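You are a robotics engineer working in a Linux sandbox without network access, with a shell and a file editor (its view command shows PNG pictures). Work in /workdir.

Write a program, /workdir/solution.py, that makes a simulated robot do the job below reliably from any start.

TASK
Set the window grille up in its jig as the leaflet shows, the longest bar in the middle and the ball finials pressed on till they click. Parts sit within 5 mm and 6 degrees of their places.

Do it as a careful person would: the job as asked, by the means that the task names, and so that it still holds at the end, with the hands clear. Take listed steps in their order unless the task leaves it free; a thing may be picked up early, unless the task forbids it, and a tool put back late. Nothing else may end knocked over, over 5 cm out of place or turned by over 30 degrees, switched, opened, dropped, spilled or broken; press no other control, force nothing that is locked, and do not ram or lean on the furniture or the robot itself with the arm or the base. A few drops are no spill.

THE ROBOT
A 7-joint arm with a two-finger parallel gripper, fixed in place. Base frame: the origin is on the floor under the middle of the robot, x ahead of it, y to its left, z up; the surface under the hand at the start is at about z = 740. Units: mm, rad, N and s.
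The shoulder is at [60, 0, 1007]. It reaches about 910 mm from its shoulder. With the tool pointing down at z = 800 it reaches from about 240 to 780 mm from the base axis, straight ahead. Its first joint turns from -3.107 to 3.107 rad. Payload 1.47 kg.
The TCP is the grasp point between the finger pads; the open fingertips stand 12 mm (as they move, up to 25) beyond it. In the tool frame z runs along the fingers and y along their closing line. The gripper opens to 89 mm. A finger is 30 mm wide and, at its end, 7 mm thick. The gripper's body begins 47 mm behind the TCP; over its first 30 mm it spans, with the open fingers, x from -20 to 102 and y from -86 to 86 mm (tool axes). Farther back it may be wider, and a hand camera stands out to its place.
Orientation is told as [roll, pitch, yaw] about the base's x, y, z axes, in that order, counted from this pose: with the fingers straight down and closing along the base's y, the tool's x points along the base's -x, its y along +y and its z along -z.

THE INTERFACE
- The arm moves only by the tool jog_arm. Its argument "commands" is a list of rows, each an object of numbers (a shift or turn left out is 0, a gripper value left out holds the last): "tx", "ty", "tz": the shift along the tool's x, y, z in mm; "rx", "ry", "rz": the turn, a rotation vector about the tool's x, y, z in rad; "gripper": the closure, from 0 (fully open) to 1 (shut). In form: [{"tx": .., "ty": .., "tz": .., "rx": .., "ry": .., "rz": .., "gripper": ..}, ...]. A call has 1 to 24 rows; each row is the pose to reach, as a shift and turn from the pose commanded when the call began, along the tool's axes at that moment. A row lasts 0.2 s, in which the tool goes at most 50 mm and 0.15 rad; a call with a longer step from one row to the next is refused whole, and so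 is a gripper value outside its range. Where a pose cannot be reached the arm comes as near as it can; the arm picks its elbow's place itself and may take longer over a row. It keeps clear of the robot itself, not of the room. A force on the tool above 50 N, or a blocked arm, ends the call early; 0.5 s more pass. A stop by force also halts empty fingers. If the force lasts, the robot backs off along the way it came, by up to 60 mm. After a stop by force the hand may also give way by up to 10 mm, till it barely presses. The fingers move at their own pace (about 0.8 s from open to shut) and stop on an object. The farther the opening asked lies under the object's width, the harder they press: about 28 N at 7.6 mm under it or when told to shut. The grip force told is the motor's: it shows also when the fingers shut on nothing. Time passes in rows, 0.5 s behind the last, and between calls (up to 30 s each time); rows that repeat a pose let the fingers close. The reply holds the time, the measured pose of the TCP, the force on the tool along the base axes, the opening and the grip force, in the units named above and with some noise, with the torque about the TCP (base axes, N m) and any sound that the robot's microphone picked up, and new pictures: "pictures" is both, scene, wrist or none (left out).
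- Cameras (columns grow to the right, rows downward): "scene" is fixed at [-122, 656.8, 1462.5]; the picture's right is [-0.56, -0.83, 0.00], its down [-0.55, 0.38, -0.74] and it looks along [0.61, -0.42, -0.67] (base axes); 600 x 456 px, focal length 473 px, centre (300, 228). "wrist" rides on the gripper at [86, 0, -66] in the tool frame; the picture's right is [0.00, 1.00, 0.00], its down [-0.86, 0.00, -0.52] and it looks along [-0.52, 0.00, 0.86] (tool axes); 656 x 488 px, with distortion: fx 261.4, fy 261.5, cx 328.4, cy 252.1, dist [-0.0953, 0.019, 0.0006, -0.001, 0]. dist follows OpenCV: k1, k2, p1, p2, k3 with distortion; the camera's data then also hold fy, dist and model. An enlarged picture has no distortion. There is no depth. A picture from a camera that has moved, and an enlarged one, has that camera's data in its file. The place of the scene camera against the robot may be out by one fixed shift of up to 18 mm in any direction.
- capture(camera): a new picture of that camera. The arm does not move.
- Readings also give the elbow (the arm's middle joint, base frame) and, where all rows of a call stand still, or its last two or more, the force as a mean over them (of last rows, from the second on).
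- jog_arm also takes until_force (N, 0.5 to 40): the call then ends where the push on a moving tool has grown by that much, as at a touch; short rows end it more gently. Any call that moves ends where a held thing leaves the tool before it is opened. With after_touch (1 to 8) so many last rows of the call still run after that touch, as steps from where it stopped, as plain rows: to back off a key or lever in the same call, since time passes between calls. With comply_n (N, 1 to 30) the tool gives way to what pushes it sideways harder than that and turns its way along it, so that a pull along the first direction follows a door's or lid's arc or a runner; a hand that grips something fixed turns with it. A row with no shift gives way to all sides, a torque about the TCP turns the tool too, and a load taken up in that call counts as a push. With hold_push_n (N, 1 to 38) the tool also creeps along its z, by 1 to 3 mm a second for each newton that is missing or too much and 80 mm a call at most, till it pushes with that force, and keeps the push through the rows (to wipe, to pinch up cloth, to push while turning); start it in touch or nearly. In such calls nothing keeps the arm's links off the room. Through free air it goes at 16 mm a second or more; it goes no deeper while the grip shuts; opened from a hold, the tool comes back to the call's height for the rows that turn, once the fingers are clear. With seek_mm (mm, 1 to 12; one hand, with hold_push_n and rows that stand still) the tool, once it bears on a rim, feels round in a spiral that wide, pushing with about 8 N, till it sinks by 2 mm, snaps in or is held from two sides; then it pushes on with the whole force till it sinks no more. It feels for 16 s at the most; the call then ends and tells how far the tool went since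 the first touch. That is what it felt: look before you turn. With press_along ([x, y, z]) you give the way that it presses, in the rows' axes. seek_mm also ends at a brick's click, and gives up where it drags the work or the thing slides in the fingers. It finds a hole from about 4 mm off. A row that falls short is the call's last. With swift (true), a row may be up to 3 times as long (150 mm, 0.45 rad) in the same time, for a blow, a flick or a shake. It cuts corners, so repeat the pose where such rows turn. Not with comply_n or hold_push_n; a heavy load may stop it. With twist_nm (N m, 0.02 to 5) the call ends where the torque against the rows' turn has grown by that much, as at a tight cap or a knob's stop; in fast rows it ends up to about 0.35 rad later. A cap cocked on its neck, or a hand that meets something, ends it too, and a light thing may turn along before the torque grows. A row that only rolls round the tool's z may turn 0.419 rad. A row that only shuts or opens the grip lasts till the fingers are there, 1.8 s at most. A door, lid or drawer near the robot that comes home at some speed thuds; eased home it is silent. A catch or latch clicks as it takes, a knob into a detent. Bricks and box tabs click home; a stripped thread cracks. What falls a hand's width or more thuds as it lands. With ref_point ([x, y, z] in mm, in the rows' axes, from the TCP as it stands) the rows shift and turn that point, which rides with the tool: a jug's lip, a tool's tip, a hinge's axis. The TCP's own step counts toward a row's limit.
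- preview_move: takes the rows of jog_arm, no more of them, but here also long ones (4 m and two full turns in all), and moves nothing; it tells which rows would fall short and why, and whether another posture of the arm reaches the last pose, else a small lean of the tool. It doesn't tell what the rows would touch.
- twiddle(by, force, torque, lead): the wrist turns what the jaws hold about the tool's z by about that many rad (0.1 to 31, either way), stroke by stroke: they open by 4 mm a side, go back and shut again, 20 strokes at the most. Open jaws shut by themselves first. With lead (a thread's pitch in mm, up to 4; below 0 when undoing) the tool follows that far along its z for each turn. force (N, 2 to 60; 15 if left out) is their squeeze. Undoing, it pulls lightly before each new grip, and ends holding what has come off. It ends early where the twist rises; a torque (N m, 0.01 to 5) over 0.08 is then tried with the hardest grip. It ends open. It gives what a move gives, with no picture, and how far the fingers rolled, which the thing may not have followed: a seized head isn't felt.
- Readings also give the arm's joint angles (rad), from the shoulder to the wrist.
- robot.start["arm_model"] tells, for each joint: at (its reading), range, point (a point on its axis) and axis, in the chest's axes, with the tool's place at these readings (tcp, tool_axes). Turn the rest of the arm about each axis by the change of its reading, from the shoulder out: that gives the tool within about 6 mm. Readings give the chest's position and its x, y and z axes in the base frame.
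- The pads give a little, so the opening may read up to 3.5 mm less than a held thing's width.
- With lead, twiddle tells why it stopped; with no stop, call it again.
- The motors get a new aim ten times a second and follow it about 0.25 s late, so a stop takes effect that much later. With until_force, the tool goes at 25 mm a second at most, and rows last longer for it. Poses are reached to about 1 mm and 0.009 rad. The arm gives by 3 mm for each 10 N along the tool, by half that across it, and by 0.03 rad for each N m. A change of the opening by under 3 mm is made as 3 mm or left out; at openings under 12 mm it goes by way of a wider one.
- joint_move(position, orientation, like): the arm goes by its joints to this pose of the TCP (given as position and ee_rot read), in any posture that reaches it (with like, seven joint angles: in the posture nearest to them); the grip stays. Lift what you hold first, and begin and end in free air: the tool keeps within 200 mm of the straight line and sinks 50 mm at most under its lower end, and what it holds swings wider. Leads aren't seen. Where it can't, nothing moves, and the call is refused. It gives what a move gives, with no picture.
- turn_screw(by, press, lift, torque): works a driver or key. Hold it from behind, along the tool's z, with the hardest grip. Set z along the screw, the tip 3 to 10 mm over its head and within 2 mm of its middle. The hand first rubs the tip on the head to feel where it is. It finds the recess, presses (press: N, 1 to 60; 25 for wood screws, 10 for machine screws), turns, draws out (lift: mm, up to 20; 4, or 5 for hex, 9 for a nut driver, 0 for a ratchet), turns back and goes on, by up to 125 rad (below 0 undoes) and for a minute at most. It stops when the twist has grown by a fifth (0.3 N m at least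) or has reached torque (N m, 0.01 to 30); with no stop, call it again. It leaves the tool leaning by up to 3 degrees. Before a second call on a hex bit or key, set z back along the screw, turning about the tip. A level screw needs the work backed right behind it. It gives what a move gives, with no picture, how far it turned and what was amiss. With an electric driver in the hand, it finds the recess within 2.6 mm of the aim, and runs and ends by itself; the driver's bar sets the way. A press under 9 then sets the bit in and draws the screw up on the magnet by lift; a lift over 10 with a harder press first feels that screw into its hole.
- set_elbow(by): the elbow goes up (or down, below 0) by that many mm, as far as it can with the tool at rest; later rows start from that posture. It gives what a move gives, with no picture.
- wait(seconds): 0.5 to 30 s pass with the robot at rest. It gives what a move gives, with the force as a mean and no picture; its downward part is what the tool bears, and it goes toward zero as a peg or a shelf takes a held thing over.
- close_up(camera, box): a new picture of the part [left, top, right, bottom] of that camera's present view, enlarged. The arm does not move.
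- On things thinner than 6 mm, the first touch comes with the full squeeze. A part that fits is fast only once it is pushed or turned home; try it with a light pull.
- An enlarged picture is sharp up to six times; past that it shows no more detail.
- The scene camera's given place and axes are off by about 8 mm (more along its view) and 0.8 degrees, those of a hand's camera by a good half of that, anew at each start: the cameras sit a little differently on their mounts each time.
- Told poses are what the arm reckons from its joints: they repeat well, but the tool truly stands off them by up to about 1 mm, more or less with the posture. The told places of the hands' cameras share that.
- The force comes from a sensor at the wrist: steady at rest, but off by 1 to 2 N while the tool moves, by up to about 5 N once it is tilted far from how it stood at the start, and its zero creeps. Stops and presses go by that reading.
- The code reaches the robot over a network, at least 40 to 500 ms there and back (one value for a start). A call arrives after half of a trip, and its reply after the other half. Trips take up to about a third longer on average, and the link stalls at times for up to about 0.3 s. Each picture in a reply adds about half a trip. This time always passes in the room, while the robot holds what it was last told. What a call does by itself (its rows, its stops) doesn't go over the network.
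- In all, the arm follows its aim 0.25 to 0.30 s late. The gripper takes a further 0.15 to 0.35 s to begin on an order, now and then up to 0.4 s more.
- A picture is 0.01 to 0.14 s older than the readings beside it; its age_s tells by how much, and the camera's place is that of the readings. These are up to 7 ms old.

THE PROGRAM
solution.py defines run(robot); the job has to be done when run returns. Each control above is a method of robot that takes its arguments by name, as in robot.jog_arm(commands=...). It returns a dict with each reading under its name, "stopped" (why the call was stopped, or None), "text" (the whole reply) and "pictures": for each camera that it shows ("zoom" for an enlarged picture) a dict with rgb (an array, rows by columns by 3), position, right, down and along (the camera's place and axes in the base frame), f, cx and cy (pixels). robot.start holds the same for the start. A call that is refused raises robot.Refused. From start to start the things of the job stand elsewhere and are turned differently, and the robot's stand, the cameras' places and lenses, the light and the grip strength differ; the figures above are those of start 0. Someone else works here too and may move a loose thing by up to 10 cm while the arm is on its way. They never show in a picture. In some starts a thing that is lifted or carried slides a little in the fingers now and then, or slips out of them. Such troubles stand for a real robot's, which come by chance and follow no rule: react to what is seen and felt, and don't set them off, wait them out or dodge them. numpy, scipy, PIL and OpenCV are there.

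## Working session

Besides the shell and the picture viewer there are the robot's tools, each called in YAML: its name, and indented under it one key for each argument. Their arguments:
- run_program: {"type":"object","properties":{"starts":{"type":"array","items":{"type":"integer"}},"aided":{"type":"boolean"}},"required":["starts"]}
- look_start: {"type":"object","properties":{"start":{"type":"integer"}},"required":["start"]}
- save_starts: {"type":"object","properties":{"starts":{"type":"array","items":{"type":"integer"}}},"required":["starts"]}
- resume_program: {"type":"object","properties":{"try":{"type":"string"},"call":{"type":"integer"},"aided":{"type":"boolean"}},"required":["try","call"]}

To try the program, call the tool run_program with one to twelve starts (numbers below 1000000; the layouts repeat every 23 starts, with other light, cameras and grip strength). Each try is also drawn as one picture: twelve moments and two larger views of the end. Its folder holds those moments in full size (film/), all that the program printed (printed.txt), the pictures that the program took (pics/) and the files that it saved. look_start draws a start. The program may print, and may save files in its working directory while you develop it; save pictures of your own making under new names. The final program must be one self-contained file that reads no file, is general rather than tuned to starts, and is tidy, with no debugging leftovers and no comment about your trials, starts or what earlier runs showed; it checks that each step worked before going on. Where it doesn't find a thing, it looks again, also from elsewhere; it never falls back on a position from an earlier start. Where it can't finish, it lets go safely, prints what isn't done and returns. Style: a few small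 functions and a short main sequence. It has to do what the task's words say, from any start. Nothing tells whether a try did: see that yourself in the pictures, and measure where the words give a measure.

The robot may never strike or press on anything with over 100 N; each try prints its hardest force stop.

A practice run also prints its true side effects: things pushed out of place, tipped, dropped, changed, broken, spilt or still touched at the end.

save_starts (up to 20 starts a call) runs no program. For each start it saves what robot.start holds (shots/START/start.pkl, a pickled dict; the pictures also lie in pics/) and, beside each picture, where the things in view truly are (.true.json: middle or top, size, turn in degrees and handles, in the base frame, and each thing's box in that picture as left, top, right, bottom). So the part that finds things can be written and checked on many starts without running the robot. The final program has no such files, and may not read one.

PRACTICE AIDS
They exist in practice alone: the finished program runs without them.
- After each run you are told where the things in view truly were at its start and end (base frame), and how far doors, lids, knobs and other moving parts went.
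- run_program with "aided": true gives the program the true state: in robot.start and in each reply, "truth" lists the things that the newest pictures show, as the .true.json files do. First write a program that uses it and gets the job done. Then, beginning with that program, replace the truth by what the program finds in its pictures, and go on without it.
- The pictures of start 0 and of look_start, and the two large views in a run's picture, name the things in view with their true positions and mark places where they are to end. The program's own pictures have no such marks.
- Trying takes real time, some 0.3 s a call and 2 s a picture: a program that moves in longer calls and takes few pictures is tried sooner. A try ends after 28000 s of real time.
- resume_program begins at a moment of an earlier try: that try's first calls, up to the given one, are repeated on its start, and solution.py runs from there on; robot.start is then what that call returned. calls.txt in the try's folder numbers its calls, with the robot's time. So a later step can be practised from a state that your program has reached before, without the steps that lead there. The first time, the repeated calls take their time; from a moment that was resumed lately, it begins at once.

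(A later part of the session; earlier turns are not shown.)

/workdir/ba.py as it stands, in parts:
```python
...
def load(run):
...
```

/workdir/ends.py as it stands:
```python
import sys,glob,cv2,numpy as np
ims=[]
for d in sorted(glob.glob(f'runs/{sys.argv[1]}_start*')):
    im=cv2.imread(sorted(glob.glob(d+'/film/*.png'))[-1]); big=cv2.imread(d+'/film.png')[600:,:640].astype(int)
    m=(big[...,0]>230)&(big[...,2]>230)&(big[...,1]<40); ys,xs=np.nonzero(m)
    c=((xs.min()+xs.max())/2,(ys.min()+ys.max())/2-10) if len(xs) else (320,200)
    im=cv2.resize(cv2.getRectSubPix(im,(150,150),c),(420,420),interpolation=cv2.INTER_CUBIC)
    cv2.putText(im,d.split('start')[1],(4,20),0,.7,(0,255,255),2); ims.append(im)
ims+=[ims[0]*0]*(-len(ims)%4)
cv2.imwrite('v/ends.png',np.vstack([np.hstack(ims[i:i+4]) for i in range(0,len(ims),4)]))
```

```bash
cd /workdir && md5sum solution.py solution_045.py && wc -l solution.py && df -h . | tail -1 && free -g | head -2
```

```text
f239f959ea56c9e89e307bd475cfc23f  solution.py
f239f959ea56c9e89e307bd475cfc23f  solution_045.py
1837 solution.py
/dev/vda        252G  7.6G   74G  10% /
               total        used        free      shared  buff/cache   available
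Mem:               3           0           3           0           0           3
```

run_program:
  starts: [99,100,101,102,103,104,105,106]

```text
start 99: the program ran to its end; ended at 2239 s after 1233 calls; force stops 0; side effects: none; picture: runs/045_start99/film.png
truly, at the start (base frame, mm): punched rail middle [658.0, 120.0, 766.0], turned -45.0 degrees; punched rail middle [705.0, 166.0, 766.0], turned -48.0 degrees; punched rail middle [739.0, 207.0, 766.0], turned -45.0 degrees; short square bar middle [336.0, 590.0, 844.0], turned -45.0 degrees; medium square bar middle [235.0, 692.0, 857.0], turned -45.0 degrees; long square bar middle [201.0, 726.0, 869.0], turned -45.0 degrees; medium square bar middle [269.0, 658.0, 857.0], turned -45.0 degrees; short square bar middle [303.0, 624.0, 844.0], turned -45.0 degrees; knuckled sleeve middle [144.0, 392.0, 770.0], turned 93.0 degrees; knuckled sleeve middle [192.0, 510.0, 770.0], turned -121.0 degrees; knuckled sleeve middle [308.0, 238.0, 770.0], turned -120.0 degrees; scroll ring middle [24.0, 526.0, 763.0], turned -30.0 degrees; scroll ring middle [71.0, 684.0, 763.0], turned 6.0 degrees; scroll ring middle [276.0, 502.0, 763.0], turned -147.0 degrees; scroll ring middle [375.0, 206.0, 763.0], turned 57.0 degrees; ball finial middle [231.0, 260.0, 750.0], turned -107.0 degrees
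truly, at the end (base frame, mm): punched rail middle [431.0, 360.0, 788.0], turned -45.0 degrees; punched rail middle [431.0, 361.0, 856.0], turned 135.0 degrees; punched rail middle [431.0, 361.0, 910.0], turned -45.0 degrees; short square bar middle [513.0, 279.0, 844.0], turned -134.0 degrees; medium square bar middle [390.0, 402.0, 857.0], turned 45.0 degrees; long square bar middle [431.0, 361.0, 870.0], turned -45.0 degrees; medium square bar middle [472.0, 319.0, 857.0], turned 45.0 degrees; short square bar middle [349.0, 443.0, 844.0], turned -135.0 degrees; knuckled sleeve middle [431.0, 361.0, 822.0], turned -176.0 degrees; knuckled sleeve middle [514.0, 278.0, 822.0], turned 152.0 degrees; knuckled sleeve middle [350.0, 442.0, 822.0], turned -90.0 degrees; scroll ring middle [493.0, 299.0, 883.0], turned 136.0 degrees; scroll ring middle [411.0, 383.0, 883.0], turned 135.0 degrees; scroll ring middle [370.0, 423.0, 883.0], turned -44.0 degrees; scroll ring middle [451.0, 341.0, 883.0], turned -45.0 degrees; ball finial middle [472.0, 319.0, 966.0], turned -15.0 degrees

start 100: the program ran to its end; ended at 2223 s after 1260 calls; force stops 0; side effects: none; picture: runs/045_start100/film.png
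truly, at the start (base frame, mm): punched rail middle [658.0, 120.0, 766.0], turned -45.0 degrees; punched rail middle [703.0, 165.0, 766.0], turned -45.0 degrees; punched rail middle [737.0, 200.0, 766.0], turned -46.0 degrees; short square bar middle [337.0, 590.0, 844.0], turned -45.0 degrees; medium square bar middle [235.0, 692.0, 857.0], turned -45.0 degrees; long square bar middle [201.0, 725.0, 869.0], turned -45.0 degrees; medium square bar middle [269.0, 658.0, 857.0], turned -45.0 degrees; short square bar middle [303.0, 624.0, 844.0], turned -45.0 degrees; knuckled sleeve middle [131.0, 658.0, 770.0], turned -122.0 degrees; knuckled sleeve middle [142.0, 731.0, 770.0], turned -117.0 degrees; knuckled sleeve middle [40.0, 451.0, 770.0], turned 89.0 degrees; scroll ring middle [290.0, 542.0, 763.0], turned -130.0 degrees; scroll ring middle [286.0, 477.0, 763.0], turned -124.0 degrees; scroll ring middle [203.0, 566.0, 763.0], turned 48.0 degrees; scroll ring middle [379.0, 675.0, 763.0], turned 37.0 degrees; ball finial middle [648.0, 377.0, 750.0], turned -152.0 degrees
truly, at the end (base frame, mm): punched rail middle [431.0, 361.0, 788.0], turned 135.0 degrees; punched rail middle [431.0, 361.0, 856.0], turned -45.0 degrees; punched rail middle [432.0, 361.0, 910.0], turned 135.0 degrees; short square bar middle [513.0, 279.0, 844.0], turned -135.0 degrees; medium square bar middle [390.0, 402.0, 857.0], turned 45.0 degrees; long square bar middle [431.0, 361.0, 869.0], turned -45.0 degrees; medium square bar middle [472.0, 320.0, 857.0], turned 45.0 degrees; short square bar middle [350.0, 443.0, 844.0], turned -135.0 degrees; knuckled sleeve middle [432.0, 361.0, 822.0], turned -69.0 degrees; knuckled sleeve middle [350.0, 443.0, 822.0], turned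 149.0 degrees; knuckled sleeve middle [513.0, 279.0, 822.0], turned -15.0 degrees; scroll ring middle [412.0, 382.0, 883.0], turned -45.0 degrees; scroll ring middle [370.0, 423.0, 883.0], turned -45.0 degrees; scroll ring middle [494.0, 300.0, 883.0], turned -46.0 degrees; scroll ring middle [453.0, 340.0, 883.0], turned -45.0 degrees; ball finial middle [431.0, 361.0, 991.0], turned 43.0 degrees

start 101: the program ran to its end; ended at 2311 s after 1238 calls; force stops 0; side effects: none; picture: runs/045_start101/film.png
truly, at the start (base frame, mm): punched rail middle [500.0, -330.0, 766.0], turned -90.0 degrees; punched rail middle [565.0, -330.0, 766.0], turned -91.0 degrees; punched rail middle [610.0, -330.0, 766.0], turned -90.0 degrees; short square bar middle [605.0, 229.0, 844.0], turned -90.0 degrees; medium square bar middle [605.0, 373.0, 857.0], turned -90.0 degrees; long square bar middle [605.0, 421.0, 869.0], turned -90.0 degrees; medium square bar middle [605.0, 325.0, 857.0], turned -90.0 degrees; short square bar middle [605.0, 277.0, 844.0], turned -90.0 degrees; knuckled sleeve middle [591.0, 484.0, 770.0], turned -173.0 degrees; knuckled sleeve middle [312.0, 261.0, 770.0], turned 63.0 degrees; knuckled sleeve middle [568.0, 353.0, 770.0], turned 41.0 degrees; scroll ring middle [497.0, 247.0, 763.0], turned -29.0 degrees; scroll ring middle [441.0, 69.0, 763.0], turned 123.0 degrees; scroll ring middle [322.0, 45.0, 763.0], turned 101.0 degrees; scroll ring middle [697.0, 139.0, 763.0], turned -22.0 degrees; ball finial middle [396.0, -120.0, 750.0], turned -87.0 degrees
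truly, at the end (base frame, mm): punched rail middle [510.0, 0.0, 788.0], turned 90.0 degrees; punched rail middle [510.0, 1.0, 910.0], turned 90.0 degrees; punched rail middle [510.0, 0.0, 856.0], turned 90.0 degrees; short square bar middle [510.0, -116.0, 844.0], turned 180.0 degrees; medium square bar middle [510.0, 58.0, 857.0], turned -180.0 degrees; long square bar middle [510.0, 0.0, 870.0], turned 0.0 degrees; medium square bar middle [510.0, -58.0, 857.0], turned -180.0 degrees; short square bar middle [510.0, 116.0, 845.0], turned 180.0 degrees; knuckled sleeve middle [510.0, 0.0, 822.0], turned 57.0 degrees; knuckled sleeve middle [509.0, -116.0, 822.0], turned -31.0 degrees; knuckled sleeve middle [510.0, 116.0, 822.0], turned -78.0 degrees; scroll ring middle [510.0, -30.0, 883.0], turned -90.0 degrees; scroll ring middle [510.0, 31.0, 883.0], turned 90.0 degrees; scroll ring middle [510.0, 88.0, 883.0], turned -90.0 degrees; scroll ring middle [509.0, -86.0, 883.0], turned -89.0 degrees; ball finial middle [510.0, -58.0, 966.0], turned -59.0 degrees

start 102: the program ran to its end; ended at 2403 s after 1419 calls; force stops 0; side effects: none; picture: runs/045_start102/film.png
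truly, at the start (base frame, mm): punched rail middle [500.0, -480.0, 766.0], turned -90.0 degrees; punched rail middle [560.0, -481.0, 766.0], turned -92.0 degrees; punched rail middle [610.0, -480.0, 766.0], turned -90.0 degrees; short square bar middle [605.0, 79.0, 844.0], turned -90.0 degrees; medium square bar middle [605.0, 223.0, 857.0], turned -90.0 degrees; long square bar middle [605.0, 271.0, 869.0], turned -90.0 degrees; medium square bar middle [605.0, 175.0, 857.0], turned -90.0 degrees; short square bar middle [605.0, 127.0, 844.0], turned -90.0 degrees; knuckled sleeve middle [747.0, -76.0, 770.0], turned 68.0 degrees; knuckled sleeve middle [609.0, -8.0, 770.0], turned 64.0 degrees; knuckled sleeve middle [332.0, 229.0, 770.0], turned 144.0 degrees; scroll ring middle [475.0, 337.0, 763.0], turned -162.0 degrees; scroll ring middle [402.0, 194.0, 775.0], turned 19.0 degrees; scroll ring middle [356.0, -187.0, 763.0], turned 24.0 degrees; scroll ring middle [293.0, 166.0, 763.0], turned 78.0 degrees; ball finial middle [420.0, -294.0, 750.0], turned -79.0 degrees
truly, at the end (base frame, mm): punched rail middle [510.0, -150.0, 788.0], turned -90.0 degrees; punched rail middle [510.0, -150.0, 856.0], turned -90.0 degrees; punched rail middle [511.0, -149.0, 910.0], turned 90.0 degrees; short square bar middle [510.0, -266.0, 845.0], turned 180.0 degrees; medium square bar middle [510.0, -92.0, 857.0], turned -180.0 degrees; long square bar middle [510.0, -150.0, 869.0], turned -90.0 degrees; medium square bar middle [510.0, -208.0, 857.0], turned 180.0 degrees; short square bar middle [511.0, -34.0, 845.0], turned 180.0 degrees; knuckled sleeve middle [510.0, -34.0, 822.0], turned 9.0 degrees; knuckled sleeve middle [511.0, -150.0, 822.0], turned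 -158.0 degrees; knuckled sleeve middle [510.0, -266.0, 822.0], turned 25.0 degrees; scroll ring middle [510.0, -236.0, 883.0], turned 90.0 degrees; scroll ring middle [511.0, -178.0, 883.0], turned -90.0 degrees; scroll ring middle [510.0, -121.0, 883.0], turned 90.0 degrees; scroll ring middle [512.0, -62.0, 883.0], turned 90.0 degrees; ball finial middle [511.0, -92.0, 966.0], turned 45.0 degrees

start 103: the program ran to its end; ended at 1969 s after 1223 calls; force stops 0; side effects: none; picture: runs/045_start103/film.png
truly, at the start (base frame, mm): punched rail middle [728.0, 50.0, 766.0], turned -45.0 degrees; punched rail middle [756.0, 81.0, 766.0], turned -45.0 degrees; punched rail middle [798.0, 120.0, 766.0], turned -41.0 degrees; short square bar middle [407.0, 519.0, 844.0], turned -45.0 degrees; medium square bar middle [305.0, 621.0, 857.0], turned -45.0 degrees; long square bar middle [271.0, 655.0, 869.0], turned -45.0 degrees; medium square bar middle [339.0, 587.0, 857.0], turned -45.0 degrees; short square bar middle [373.0, 553.0, 844.0], turned -45.0 degrees; knuckled sleeve middle [101.0, 390.0, 770.0], turned 174.0 degrees; knuckled sleeve middle [613.0, 415.0, 770.0], turned -130.0 degrees; knuckled sleeve middle [542.0, 425.0, 770.0], turned 73.0 degrees; scroll ring middle [385.0, 646.0, 763.0], turned -76.0 degrees; scroll ring middle [250.0, 248.0, 763.0], turned -136.0 degrees; scroll ring middle [432.0, 182.0, 763.0], turned 136.0 degrees; scroll ring middle [216.0, 321.0, 763.0], turned -160.0 degrees; ball finial middle [555.0, 368.0, 750.0], turned -167.0 degrees
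truly, at the end (base frame, mm): punched rail middle [502.0, 290.0, 856.0], turned 135.0 degrees; punched rail middle [502.0, 290.0, 788.0], turned -45.0 degrees; punched rail middle [503.0, 290.0, 910.0], turned 135.0 degrees; short square bar middle [584.0, 208.0, 845.0], turned -135.0 degrees; medium square bar middle [461.0, 331.0, 857.0], turned -135.0 degrees; long square bar middle [502.0, 290.0, 869.0], turned -45.0 degrees; medium square bar middle [543.0, 249.0, 857.0], turned -135.0 degrees; short square bar middle [420.0, 372.0, 844.0], turned -135.0 degrees; knuckled sleeve middle [584.0, 208.0, 822.0], turned 49.0 degrees; knuckled sleeve middle [503.0, 290.0, 822.0], turned -32.0 degrees; knuckled sleeve middle [420.0, 372.0, 822.0], turned 47.0 degrees; scroll ring middle [482.0, 310.0, 883.0], turned -45.0 degrees; scroll ring middle [564.0, 230.0, 883.0], turned 135.0 degrees; scroll ring middle [441.0, 351.0, 883.0], turned -45.0 degrees; scroll ring middle [524.0, 269.0, 883.0], turned 135.0 degrees; ball finial middle [420.0, 372.0, 941.0], turned 135.0 degrees

start 104: the program ran to its end; ended at 2720 s after 1308 calls; force stops 0; side effects: none; picture: runs/045_start104/film.png
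truly, at the start (base frame, mm): punched rail middle [764.0, 14.0, 766.0], turned -45.0 degrees; punched rail middle [803.0, 53.0, 766.0], turned -45.0 degrees; punched rail middle [850.0, 98.0, 766.0], turned -48.0 degrees; short square bar middle [443.0, 484.0, 844.0], turned -45.0 degrees; medium square bar middle [341.0, 586.0, 857.0], turned -45.0 degrees; long square bar middle [307.0, 619.0, 869.0], turned -45.0 degrees; medium square bar middle [375.0, 552.0, 857.0], turned -45.0 degrees; short square bar middle [409.0, 518.0, 844.0], turned -45.0 degrees; knuckled sleeve middle [298.0, 419.0, 770.0], turned -1.0 degrees; knuckled sleeve middle [238.0, 581.0, 770.0], turned 109.0 degrees; knuckled sleeve middle [103.0, 389.0, 770.0], turned -35.0 degrees; scroll ring middle [502.0, 392.0, 748.0], turned 88.0 degrees; scroll ring middle [386.0, 463.0, 763.0], turned 67.0 degrees; scroll ring middle [506.0, 175.0, 763.0], turned 160.0 degrees; scroll ring middle [212.0, 297.0, 763.0], turned -116.0 degrees; ball finial middle [412.0, 218.0, 750.0], turned -163.0 degrees
truly, at the end (base frame, mm): punched rail middle [537.0, 255.0, 788.0], turned 135.0 degrees; punched rail middle [537.0, 255.0, 856.0], turned -45.0 degrees; punched rail middle [537.0, 255.0, 910.0], turned -45.0 degrees; short square bar middle [620.0, 173.0, 844.0], turned -135.0 degrees; medium square bar middle [496.0, 295.0, 857.0], turned -135.0 degrees; long square bar middle [537.0, 254.0, 869.0], turned -45.0 degrees; medium square bar middle [578.0, 214.0, 857.0], turned -135.0 degrees; short square bar middle [455.0, 337.0, 844.0], turned -135.0 degrees; knuckled sleeve middle [620.0, 172.0, 822.0], turned -121.0 degrees; knuckled sleeve middle [455.0, 337.0, 822.0], turned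 57.0 degrees; knuckled sleeve middle [538.0, 255.0, 822.0], turned 108.0 degrees; scroll ring middle [476.0, 316.0, 883.0], turned -45.0 degrees; scroll ring middle [559.0, 234.0, 883.0], turned -45.0 degrees; scroll ring middle [516.0, 275.0, 883.0], turned -45.0 degrees; scroll ring middle [599.0, 193.0, 883.0], turned 135.0 degrees; ball finial middle [620.0, 173.0, 941.0], turned -45.0 degrees
Trying again: the finial could not be taken where it lay.

start 105: the program ran to its end; ended at 4515 s after 2516 calls; force stops 0; side effects: none; picture: runs/045_start105/film.png
truly, at the start (base frame, mm): punched rail middle [500.0, -480.0, 766.0], turned -90.0 degrees; punched rail middle [544.0, -485.0, 766.0], turned -89.0 degrees; punched rail middle [601.0, -479.0, 766.0], turned -85.0 degrees; short square bar middle [605.0, 79.0, 844.0], turned -90.0 degrees; medium square bar middle [605.0, 223.0, 857.0], turned -90.0 degrees; long square bar middle [605.0, 271.0, 869.0], turned -90.0 degrees; medium square bar middle [605.0, 175.0, 857.0], turned -90.0 degrees; short square bar middle [605.0, 127.0, 844.0], turned -90.0 degrees; knuckled sleeve middle [323.0, 122.0, 770.0], turned -86.0 degrees; knuckled sleeve middle [302.0, -38.0, 770.0], turned -13.0 degrees; knuckled sleeve middle [564.0, 187.0, 770.0], turned -17.0 degrees; scroll ring middle [654.0, 291.0, 763.0], turned 142.0 degrees; scroll ring middle [549.0, 81.0, 763.0], turned -58.0 degrees; scroll ring middle [544.0, 316.0, 763.0], turned 49.0 degrees; scroll ring middle [328.0, 179.0, 763.0], turned 44.0 degrees; ball finial middle [416.0, -136.0, 750.0], turned -70.0 degrees
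truly, at the end (base frame, mm): punched rail middle [510.0, -152.0, 856.0], turned 90.0 degrees; punched rail middle [510.0, -153.0, 910.0], turned -90.0 degrees; punched rail middle [510.0, -150.0, 788.0], turned -90.0 degrees; short square bar middle [510.0, -267.0, 845.0], turned -180.0 degrees; medium square bar middle [510.0, -209.0, 857.0], turned -180.0 degrees; long square bar middle [510.0, -152.0, 870.0], turned -90.0 degrees; medium square bar middle [510.0, -93.0, 857.0], turned -90.0 degrees; short square bar middle [510.0, -35.0, 845.0], turned -180.0 degrees; knuckled sleeve middle [510.0, -151.0, 822.0], turned 12.0 degrees; knuckled sleeve middle [510.0, -267.0, 822.0], turned -73.0 degrees; knuckled sleeve middle [510.0, -35.0, 822.0], turned 5.0 degrees; scroll ring middle [509.0, -65.0, 883.0], turned 90.0 degrees; scroll ring middle [511.0, -123.0, 883.0], turned 90.0 degrees; scroll ring middle [510.0, -181.0, 883.0], turned -90.0 degrees; scroll ring middle [511.0, -239.0, 883.0], turned -90.0 degrees; ball finial middle [510.0, -95.0, 966.0], turned 30.0 degrees
Trying again: a move was cut short.
Trying again: the long bar could not be taken where it lay.
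Trying again: the long bar could not be taken where it lay.
Trying again: the long bar could not be taken where it lay.
Trying again: there is no free way for the arm.
No close look at the finial: there is no free way for the arm.
No close look at the ring: there is no free way for the arm.
No close look at the long bar: there is no free way for the arm.
Trying again: a move was cut short.
Trying again: a move was cut short.
Trying again: the finial does not go in as it is held.

start 106: the program ran to its end; ended at 2401 s after 1495 calls; force stops 0; side effects: none; picture: runs/045_start106/film.png
truly, at the start (base frame, mm): punched rail middle [450.0, -380.0, 766.0], turned -90.0 degrees; punched rail middle [505.0, -380.0, 766.0], turned -90.0 degrees; punched rail middle [559.0, -381.0, 766.0], turned -91.0 degrees; short square bar middle [555.0, 179.0, 844.0], turned -90.0 degrees; medium square bar middle [555.0, 323.0, 857.0], turned -90.0 degrees; long square bar middle [555.0, 371.0, 869.0], turned -90.0 degrees; medium square bar middle [555.0, 275.0, 857.0], turned -90.0 degrees; short square bar middle [555.0, 227.0, 844.0], turned -90.0 degrees; knuckled sleeve middle [357.0, 21.0, 770.0], turned 166.0 degrees; knuckled sleeve middle [516.0, 119.0, 770.0], turned -117.0 degrees; knuckled sleeve middle [266.0, -28.0, 770.0], turned 48.0 degrees; scroll ring middle [422.0, 149.0, 763.0], turned -17.0 degrees; scroll ring middle [632.0, 109.0, 763.0], turned 123.0 degrees; scroll ring middle [629.0, 346.0, 763.0], turned 111.0 degrees; scroll ring middle [400.0, 437.0, 763.0], turned -100.0 degrees; ball finial middle [364.0, -67.0, 750.0], turned 136.0 degrees
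truly, at the end (base frame, mm): punched rail middle [460.0, -50.0, 788.0], turned -90.0 degrees; punched rail middle [461.0, -50.0, 910.0], turned 90.0 degrees; punched rail middle [460.0, -50.0, 856.0], turned 90.0 degrees; short square bar middle [460.0, -166.0, 845.0], turned -180.0 degrees; medium square bar middle [460.0, 8.0, 857.0], turned -180.0 degrees; long square bar middle [460.0, -50.0, 870.0], turned -90.0 degrees; medium square bar middle [460.0, -108.0, 857.0], turned -180.0 degrees; short square bar middle [460.0, 66.0, 844.0], turned -180.0 degrees; knuckled sleeve middle [461.0, 66.0, 822.0], turned 110.0 degrees; knuckled sleeve middle [461.0, -50.0, 822.0], turned -147.0 degrees; knuckled sleeve middle [461.0, -166.0, 822.0], turned 28.0 degrees; scroll ring middle [460.0, 36.0, 883.0], turned 90.0 degrees; scroll ring middle [460.0, -78.0, 883.0], turned 90.0 degrees; scroll ring middle [461.0, -22.0, 883.0], turned 91.0 degrees; scroll ring middle [461.0, -136.0, 883.0], turned 91.0 degrees; ball finial middle [461.0, -166.0, 941.0], turned -44.0 degrees
Trying again: the rail has slipped out.
Trying again: a move was cut short.
```

```bash
cd /workdir && export OMP_NUM_THREADS=1 && python ends.py 045 && cat runs/045_start105/printed.txt && ls runs/045_start105 && ls runs/045_start105/pics | wc -l
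```

```text
Trying again: a move was cut short.
Trying again: the long bar could not be taken where it lay.
Trying again: the long bar could not be taken where it lay.
Trying again: the long bar could not be taken where it lay.
Trying again: there is no free way for the arm.
No close look at the finial: there is no free way for the arm.
No close look at the ring: there is no free way for the arm.
No close look at the long bar: there is no free way for the arm.
Trying again: a move was cut short.
Trying again: a move was cut short.
Trying again: the finial does not go in as it is held.
calls.txt
film
film.png
pics
printed.txt
solution.py
738
```

View /workdir/v/ends.png

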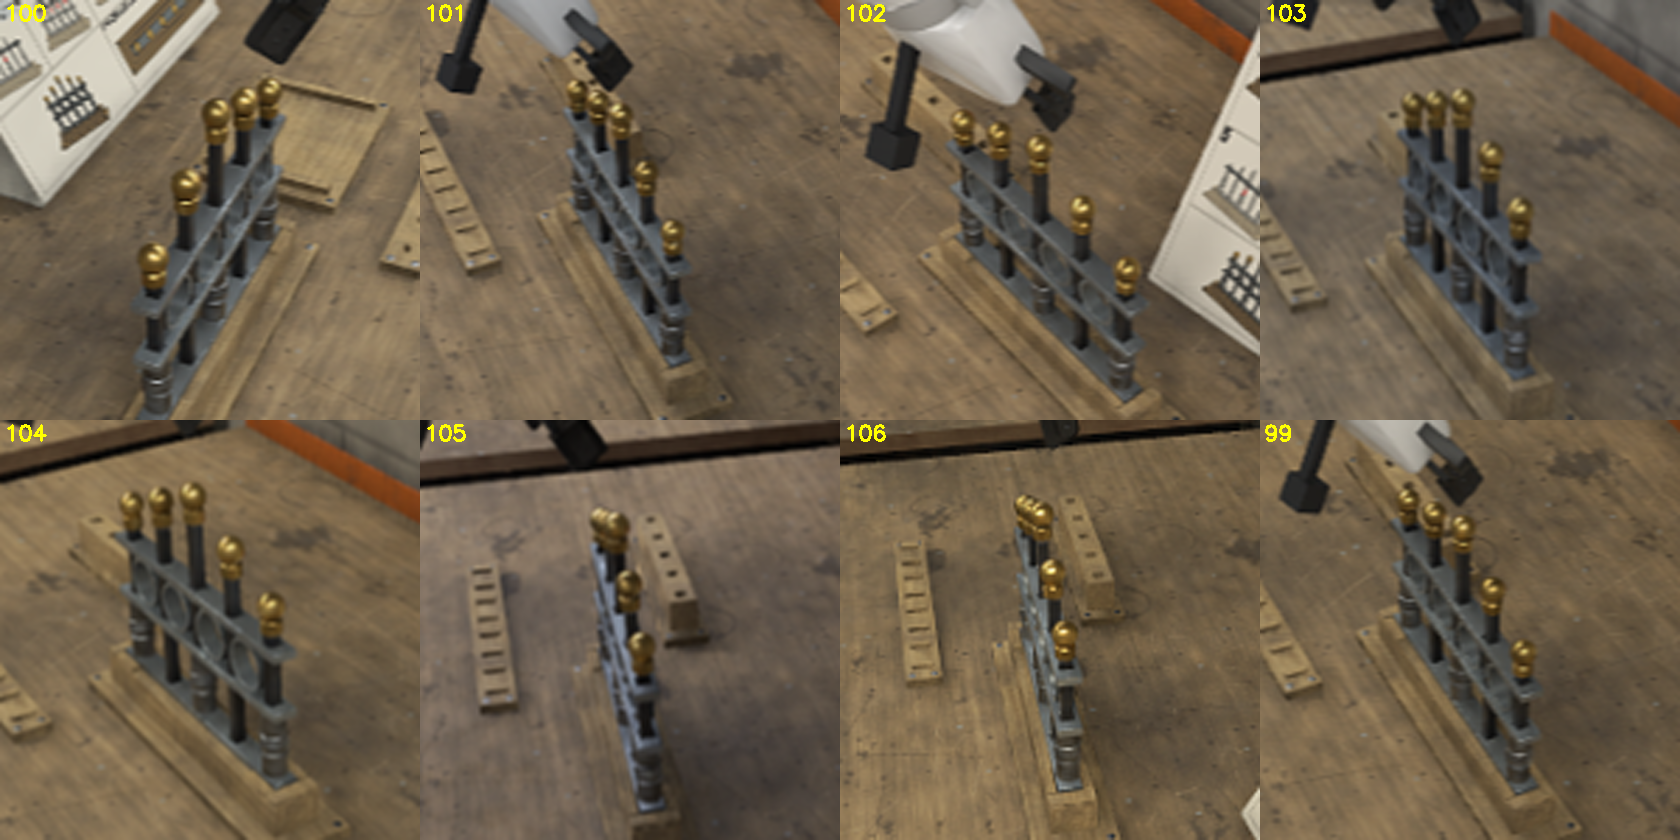

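View /workdir/runs/045_start100/film.png

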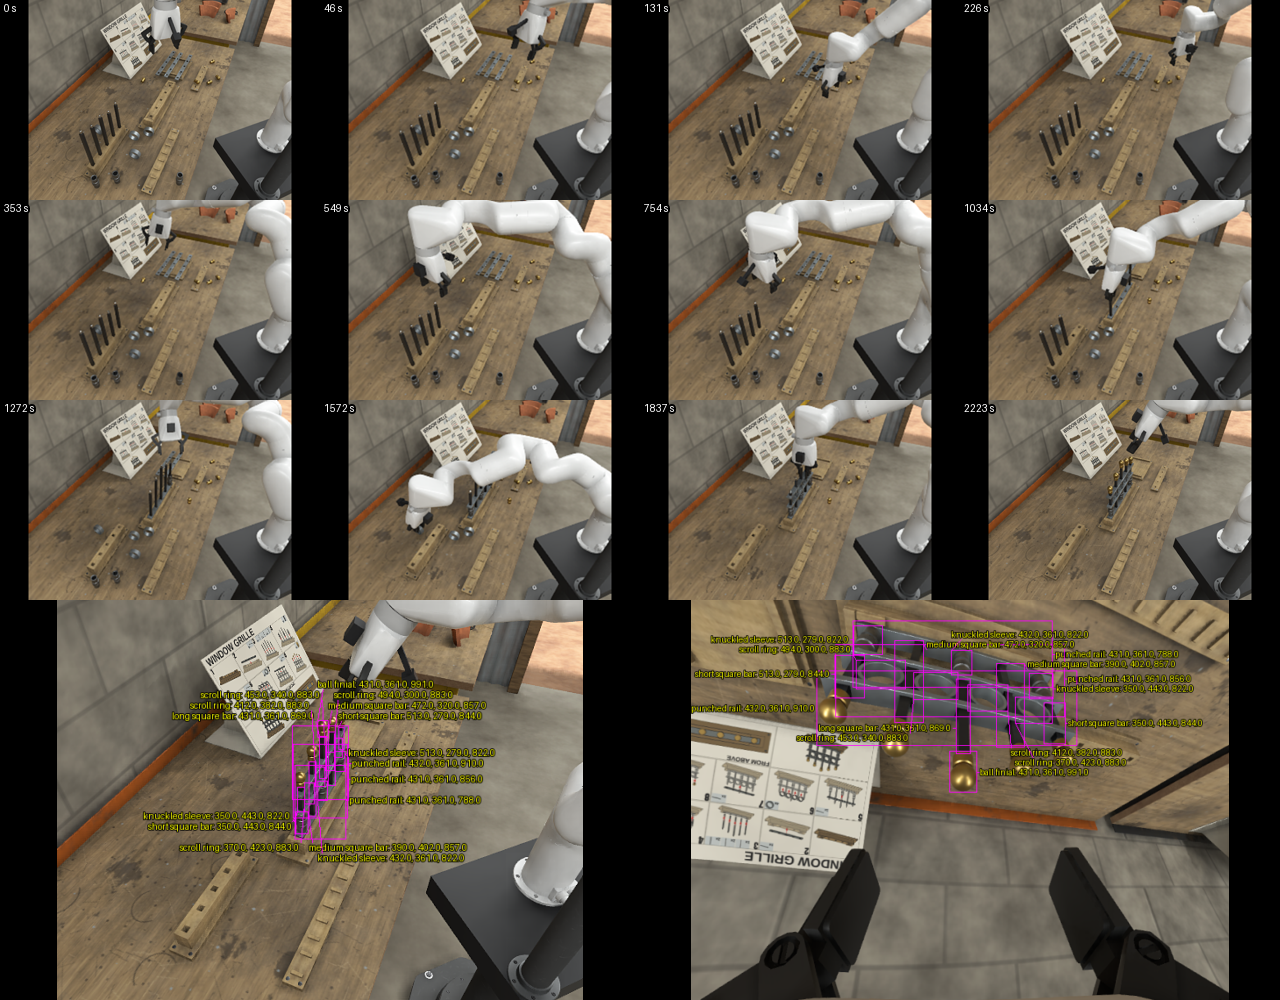

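View /workdir/runs/045_start105/film.png

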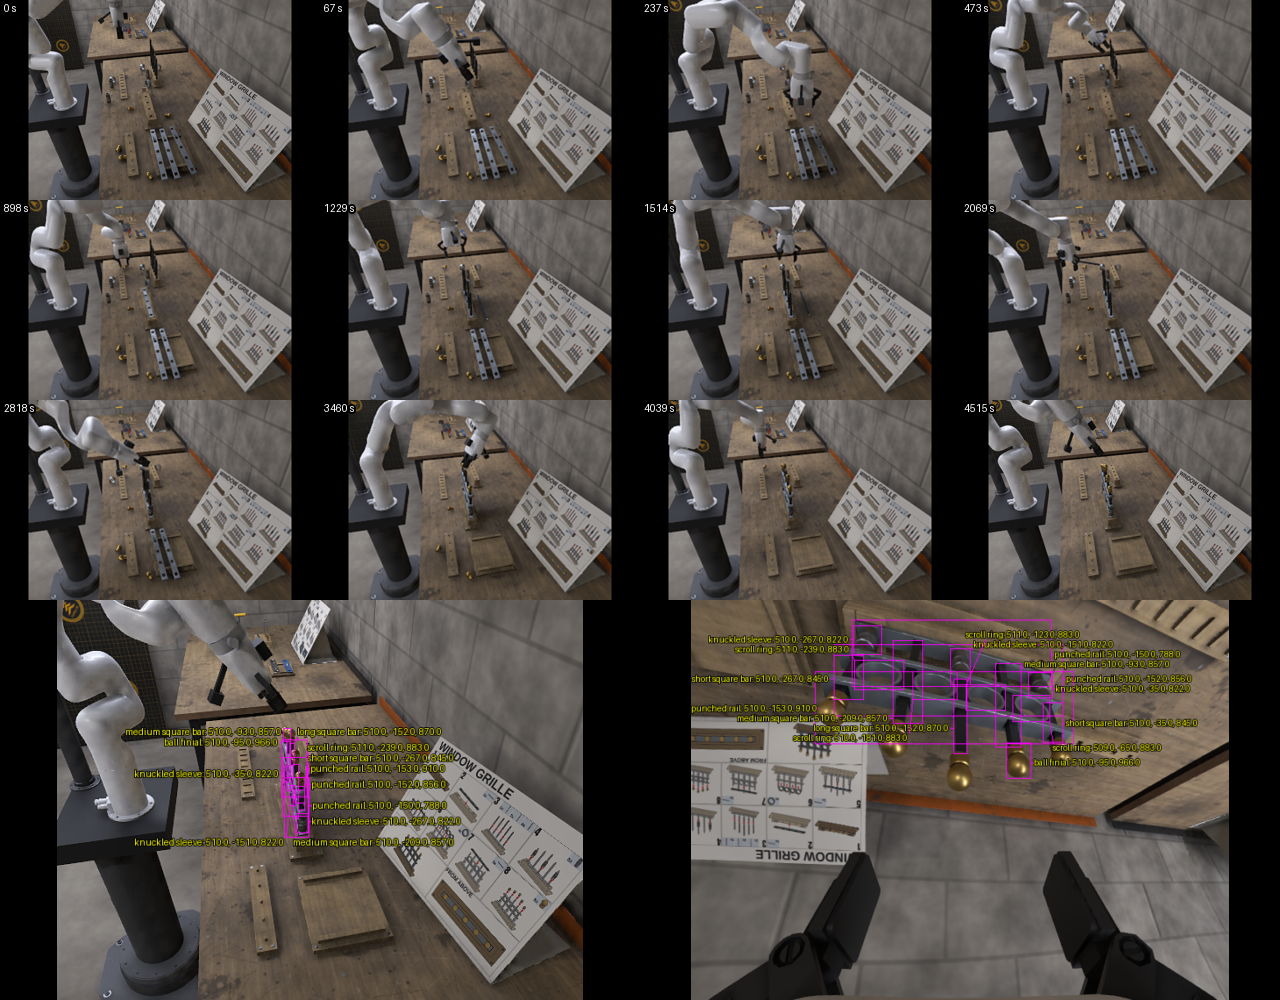

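```bash
cd /workdir && cat ends.py pics.py; ls runs/045_start105/film; ls runs/045_start105/pics | tail -12; ls runs/045_start106/pics | tail -8; ls runs/045_start100/pics | tail -8
```

```text
import sys,glob,cv2,numpy as np
ims=[]
for d in sorted(glob.glob(f'runs/{sys.argv[1]}_start*')):
    im=cv2.imread(sorted(glob.glob(d+'/film/*.png'))[-1]); big=cv2.imread(d+'/film.png')[600:,:640].astype(int)
    m=(big[...,0]>230)&(big[...,2]>230)&(big[...,1]<40); ys,xs=np.nonzero(m)
    c=((xs.min()+xs.max())/2,(ys.min()+ys.max())/2-10) if len(xs) else (320,200)
    im=cv2.resize(cv2.getRectSubPix(im,(150,150),c),(420,420),interpolation=cv2.INTER_CUBIC)
    cv2.putText(im,d.split('start')[1],(4,20),0,.7,(0,255,255),2); ims.append(im)
ims+=[ims[0]*0]*(-len(ims)%4)
cv2.imwrite('v/ends.png',np.vstack([np.hstack(ims[i:i+4]) for i in range(0,len(ims),4)]))
import sys,glob,json,cv2,numpy as np
run,W,cols=sys.argv[1],int(sys.argv[2]),int(sys.argv[3]); ims=[]
for n in sys.argv[4:]:
    f=glob.glob(f'runs/{run}/pics/{int(n):03d}_*.png')[0]; im=cv2.imread(f); j=json.load(open(f[:-3]+'json'))
    p,a=np.array(j['position']),np.array(j['along']); h,w=im.shape[:2]
    d=a+np.array(j['right'])*(w/2-j['cx'])/j['f']+np.array(j['down'])*(h/2-j['cy'])/j['f']; g=p+d*(750-p[2])/d[2]
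    im=cv2.resize(im,(W,W*3//4),interpolation=cv2.INTER_AREA); cv2.putText(im,f'{n} {g[0]:.0f},{g[1]:.0f}',(3,14),0,.45,(0,255,255),1); ims.append(im)
ims+=[ims[0]*0]*(-len(ims)%cols)
cv2.imwrite('v/x.png',np.vstack([np.hstack(ims[i:i+cols]) for i in range(0,len(ims),cols)]))
00_0s.png
01_67s.png
02_237s.png
03_473s.png
04_898s.png
05_1229s.png
06_1514s.png
07_2069s.png
08_2818s.png
09_3460s.png
10_4039s.png
11_4515s.png
959_zoom.json
959_zoom.png
965_zoom.json
965_zoom.png
980_zoom.json
980_zoom.png
987_zoom.json
987_zoom.png
993_zoom.json
993_zoom.png
999_zoom.json
999_zoom.png
972_zoom.json
972_zoom.png
977_zoom.json
977_zoom.png
985_zoom.json
985_zoom.png
995_zoom.json
995_zoom.png
963_zoom.json
963_zoom.png
971_zoom.json
971_zoom.png
989_zoom.json
989_zoom.png
992_zoom.json
992_zoom.png
```

```bash
cd /workdir && export OMP_NUM_THREADS=1 && cat > lasts.py <<'EOF'
import sys,glob,cv2,numpy as np,os
n=int(sys.argv[1]); rows=[]
for run in sys.argv[2:]:
    fs=sorted(glob.glob(f'runs/{run}/pics/*.png'),key=lambda f:int(os.path.basename(f).split('_')[0]))[-n:]
    ims=[]
    for f in fs:
        im=cv2.resize(cv2.imread(f),(400,300),interpolation=cv2.INTER_AREA); cv2.putText(im,run[-8:]+' '+os.path.basename(f)[:-4],(3,14),0,.45,(0,255,255),1); ims.append(im)
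    rows.append(np.hstack(ims))
cv2.imwrite('v/x.png',np.vstack(rows))
EOF
python lasts.py 4 045_start100 045_start105 045_start106
python - <<'EOF'
import cv2,glob,numpy as np
fs=sorted(glob.glob('/workdir/runs/045_start100/film/*.png'))
a=[cv2.resize(cv2.imread(f)[90:270,220:460],None,fx=3.3,fy=3.3,interpolation=cv2.INTER_CUBIC) for f in (fs[1],fs[-1])]
cv2.imwrite('/workdir/v/y.png',np.hstack(a))
EOF
```

```text
(no output)
```

View /workdir/v/x.png

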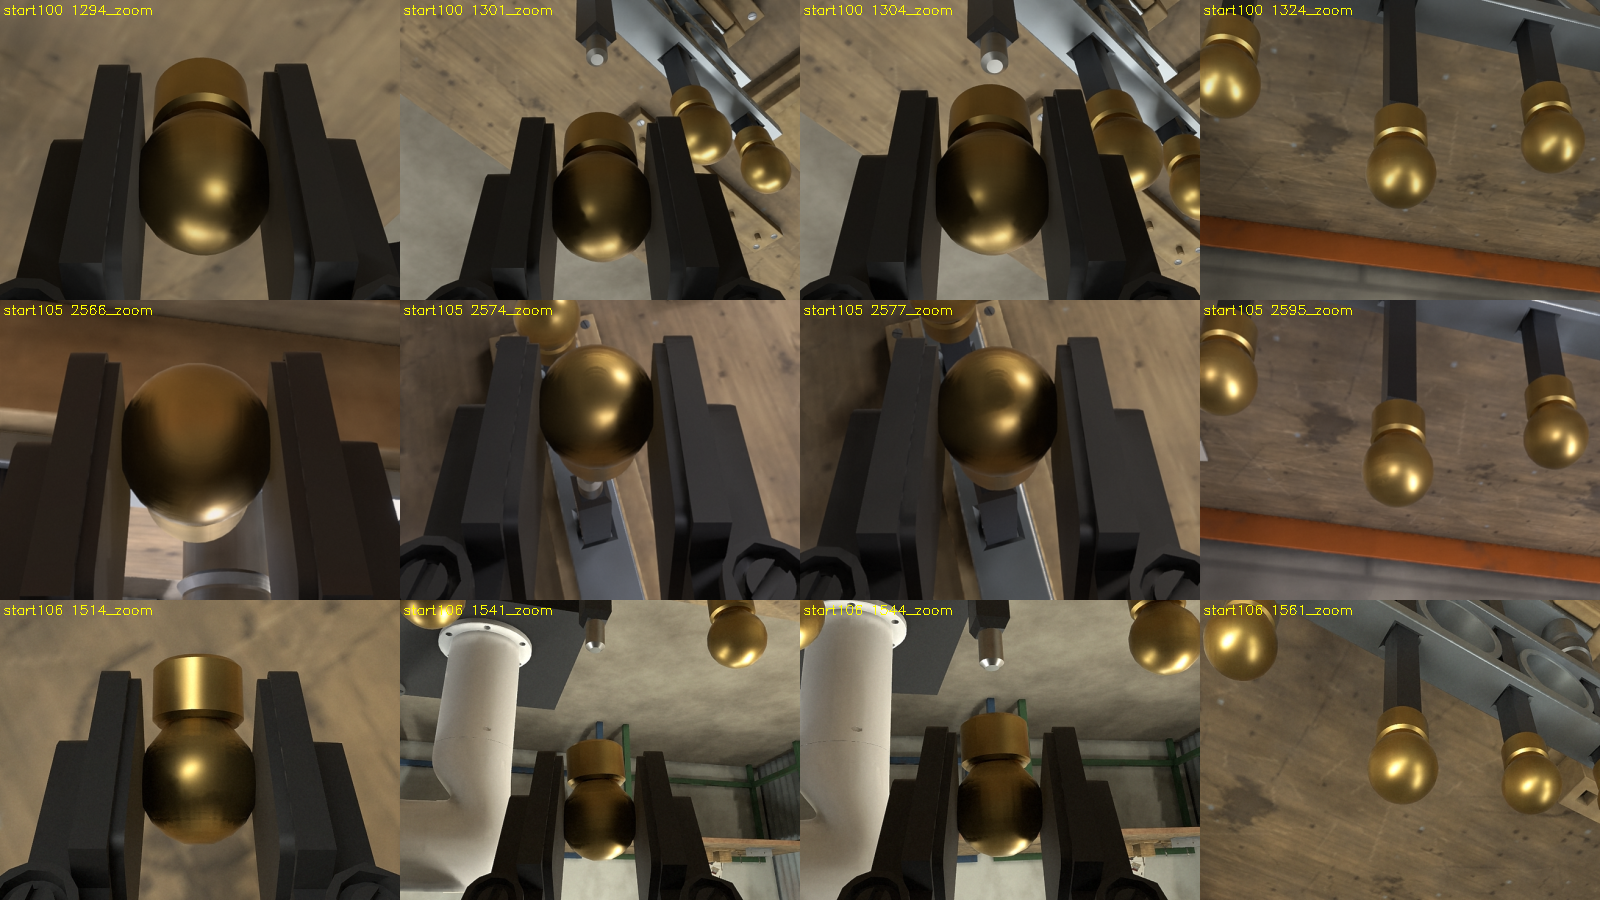

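View /workdir/v/y.png

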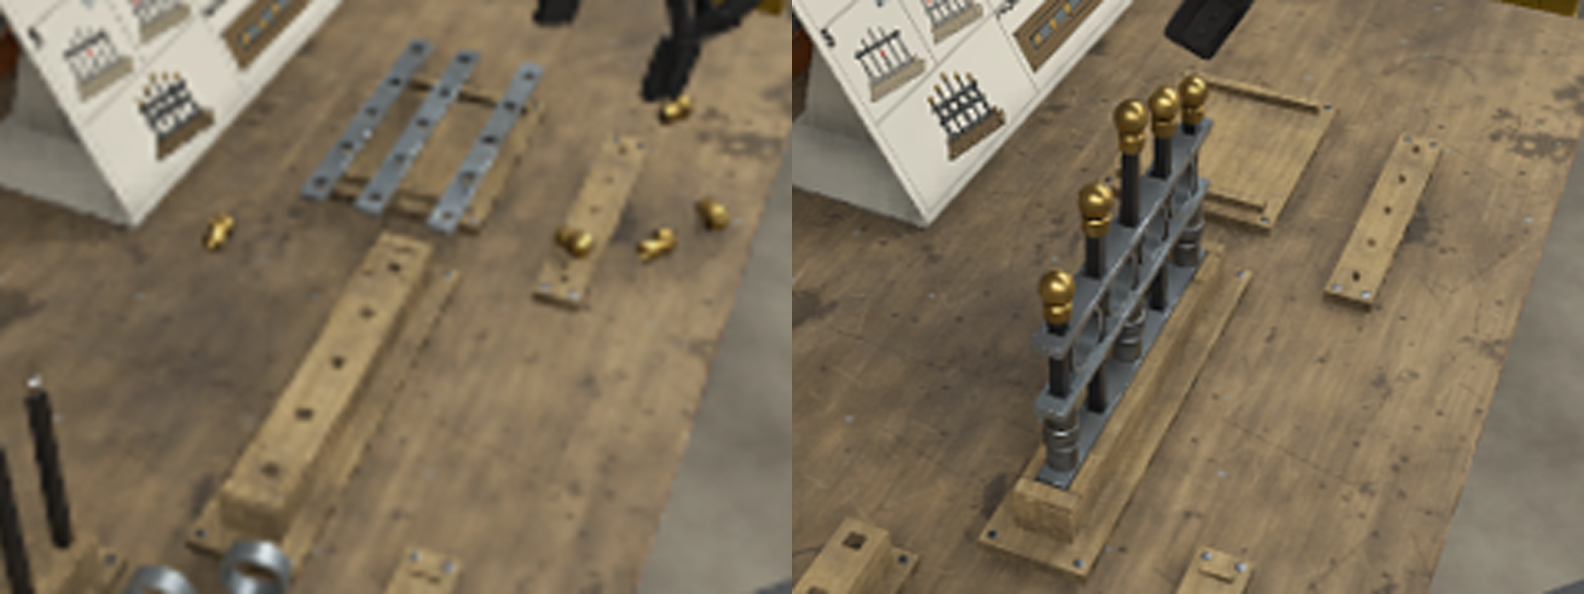

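```bash
cd /workdir && export OMP_NUM_THREADS=1 && cat > seats.py <<'EOF'
# last picture of each finial seat, from the program's own pictures: seats.py RUN x y yawdeg ...
import sys,glob,json,cv2,numpy as np,os
rows=[]; A=sys.argv[1:]
for i in range(0,len(A),4):
    run,x,y,yaw=A[i],*map(float,A[i+1:i+4]); u=np.array([np.cos(np.radians(yaw)),np.sin(np.radians(yaw)),0])
    fs=sorted(glob.glob(f'runs/{run}/pics/*_zoom.json'),key=lambda f:-int(os.path.basename(f).split('_')[0])); ims=[]
    for k,z in enumerate((941,966,991,966,941)):
        P=np.array([x,y,z])+u*58*(k-2); out=np.zeros((260,260,3),np.uint8)
        for f in fs:
            j=json.load(open(f)); d=P-j['position']; w=d@j['along']
            if w<60: continue
            c=j['cx']+j['f']*(d@j['right'])/w; r=j['cy']+j['f']*(d@j['down'])/w; im=cv2.imread(f[:-4]+'png'); h,W=im.shape[:2]; s=j['f']*16/w
            if s<c<W-s and s<r<h-s:
                out=cv2.resize(cv2.getRectSubPix(im,(int(4.4*s),)*2,(c,r)),(260,260)); cv2.drawMarker(out,(130,130),(255,0,0),0,14); cv2.putText(out,run[-8:]+' '+os.path.basename(f)[:-10],(3,14),0,.45,(0,255,255),1); break
        ims.append(out)
    rows.append(np.hstack(ims))
cv2.imwrite('v/x.png',np.vstack(rows))
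EOF
python seats.py 045_start105 510 -150 90 045_start106 460 -50 90
```

```text
(no output)
```

View /workdir/v/x.png

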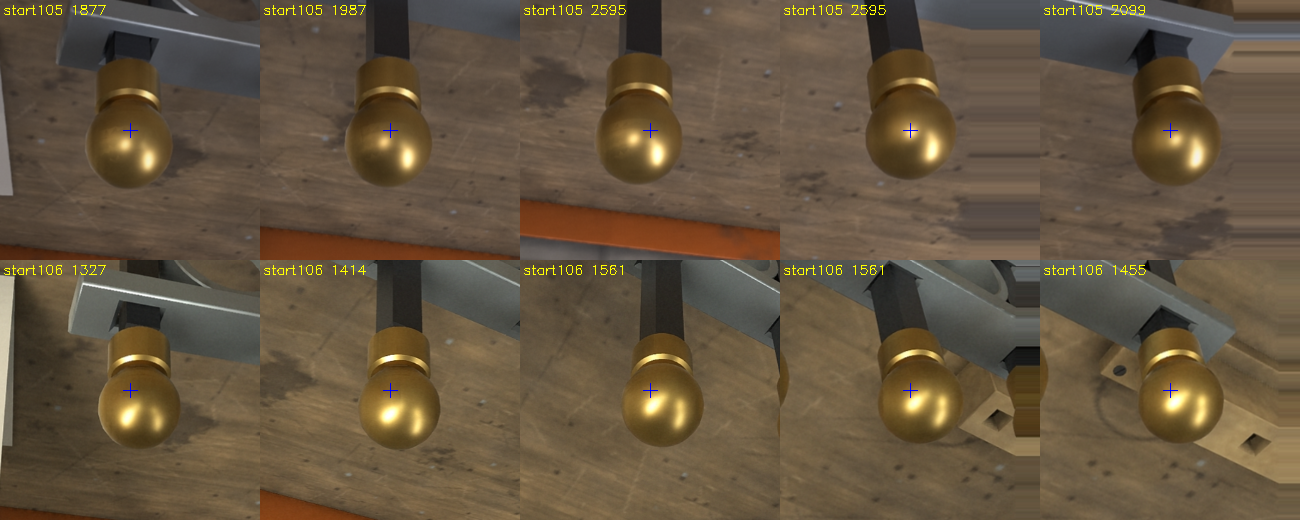

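```bash
cd /workdir && rm -rf runs/04[0-4]*/pics && md5sum solution.py
```

```text
f239f959ea56c9e89e307bd475cfc23f  solution.py
```

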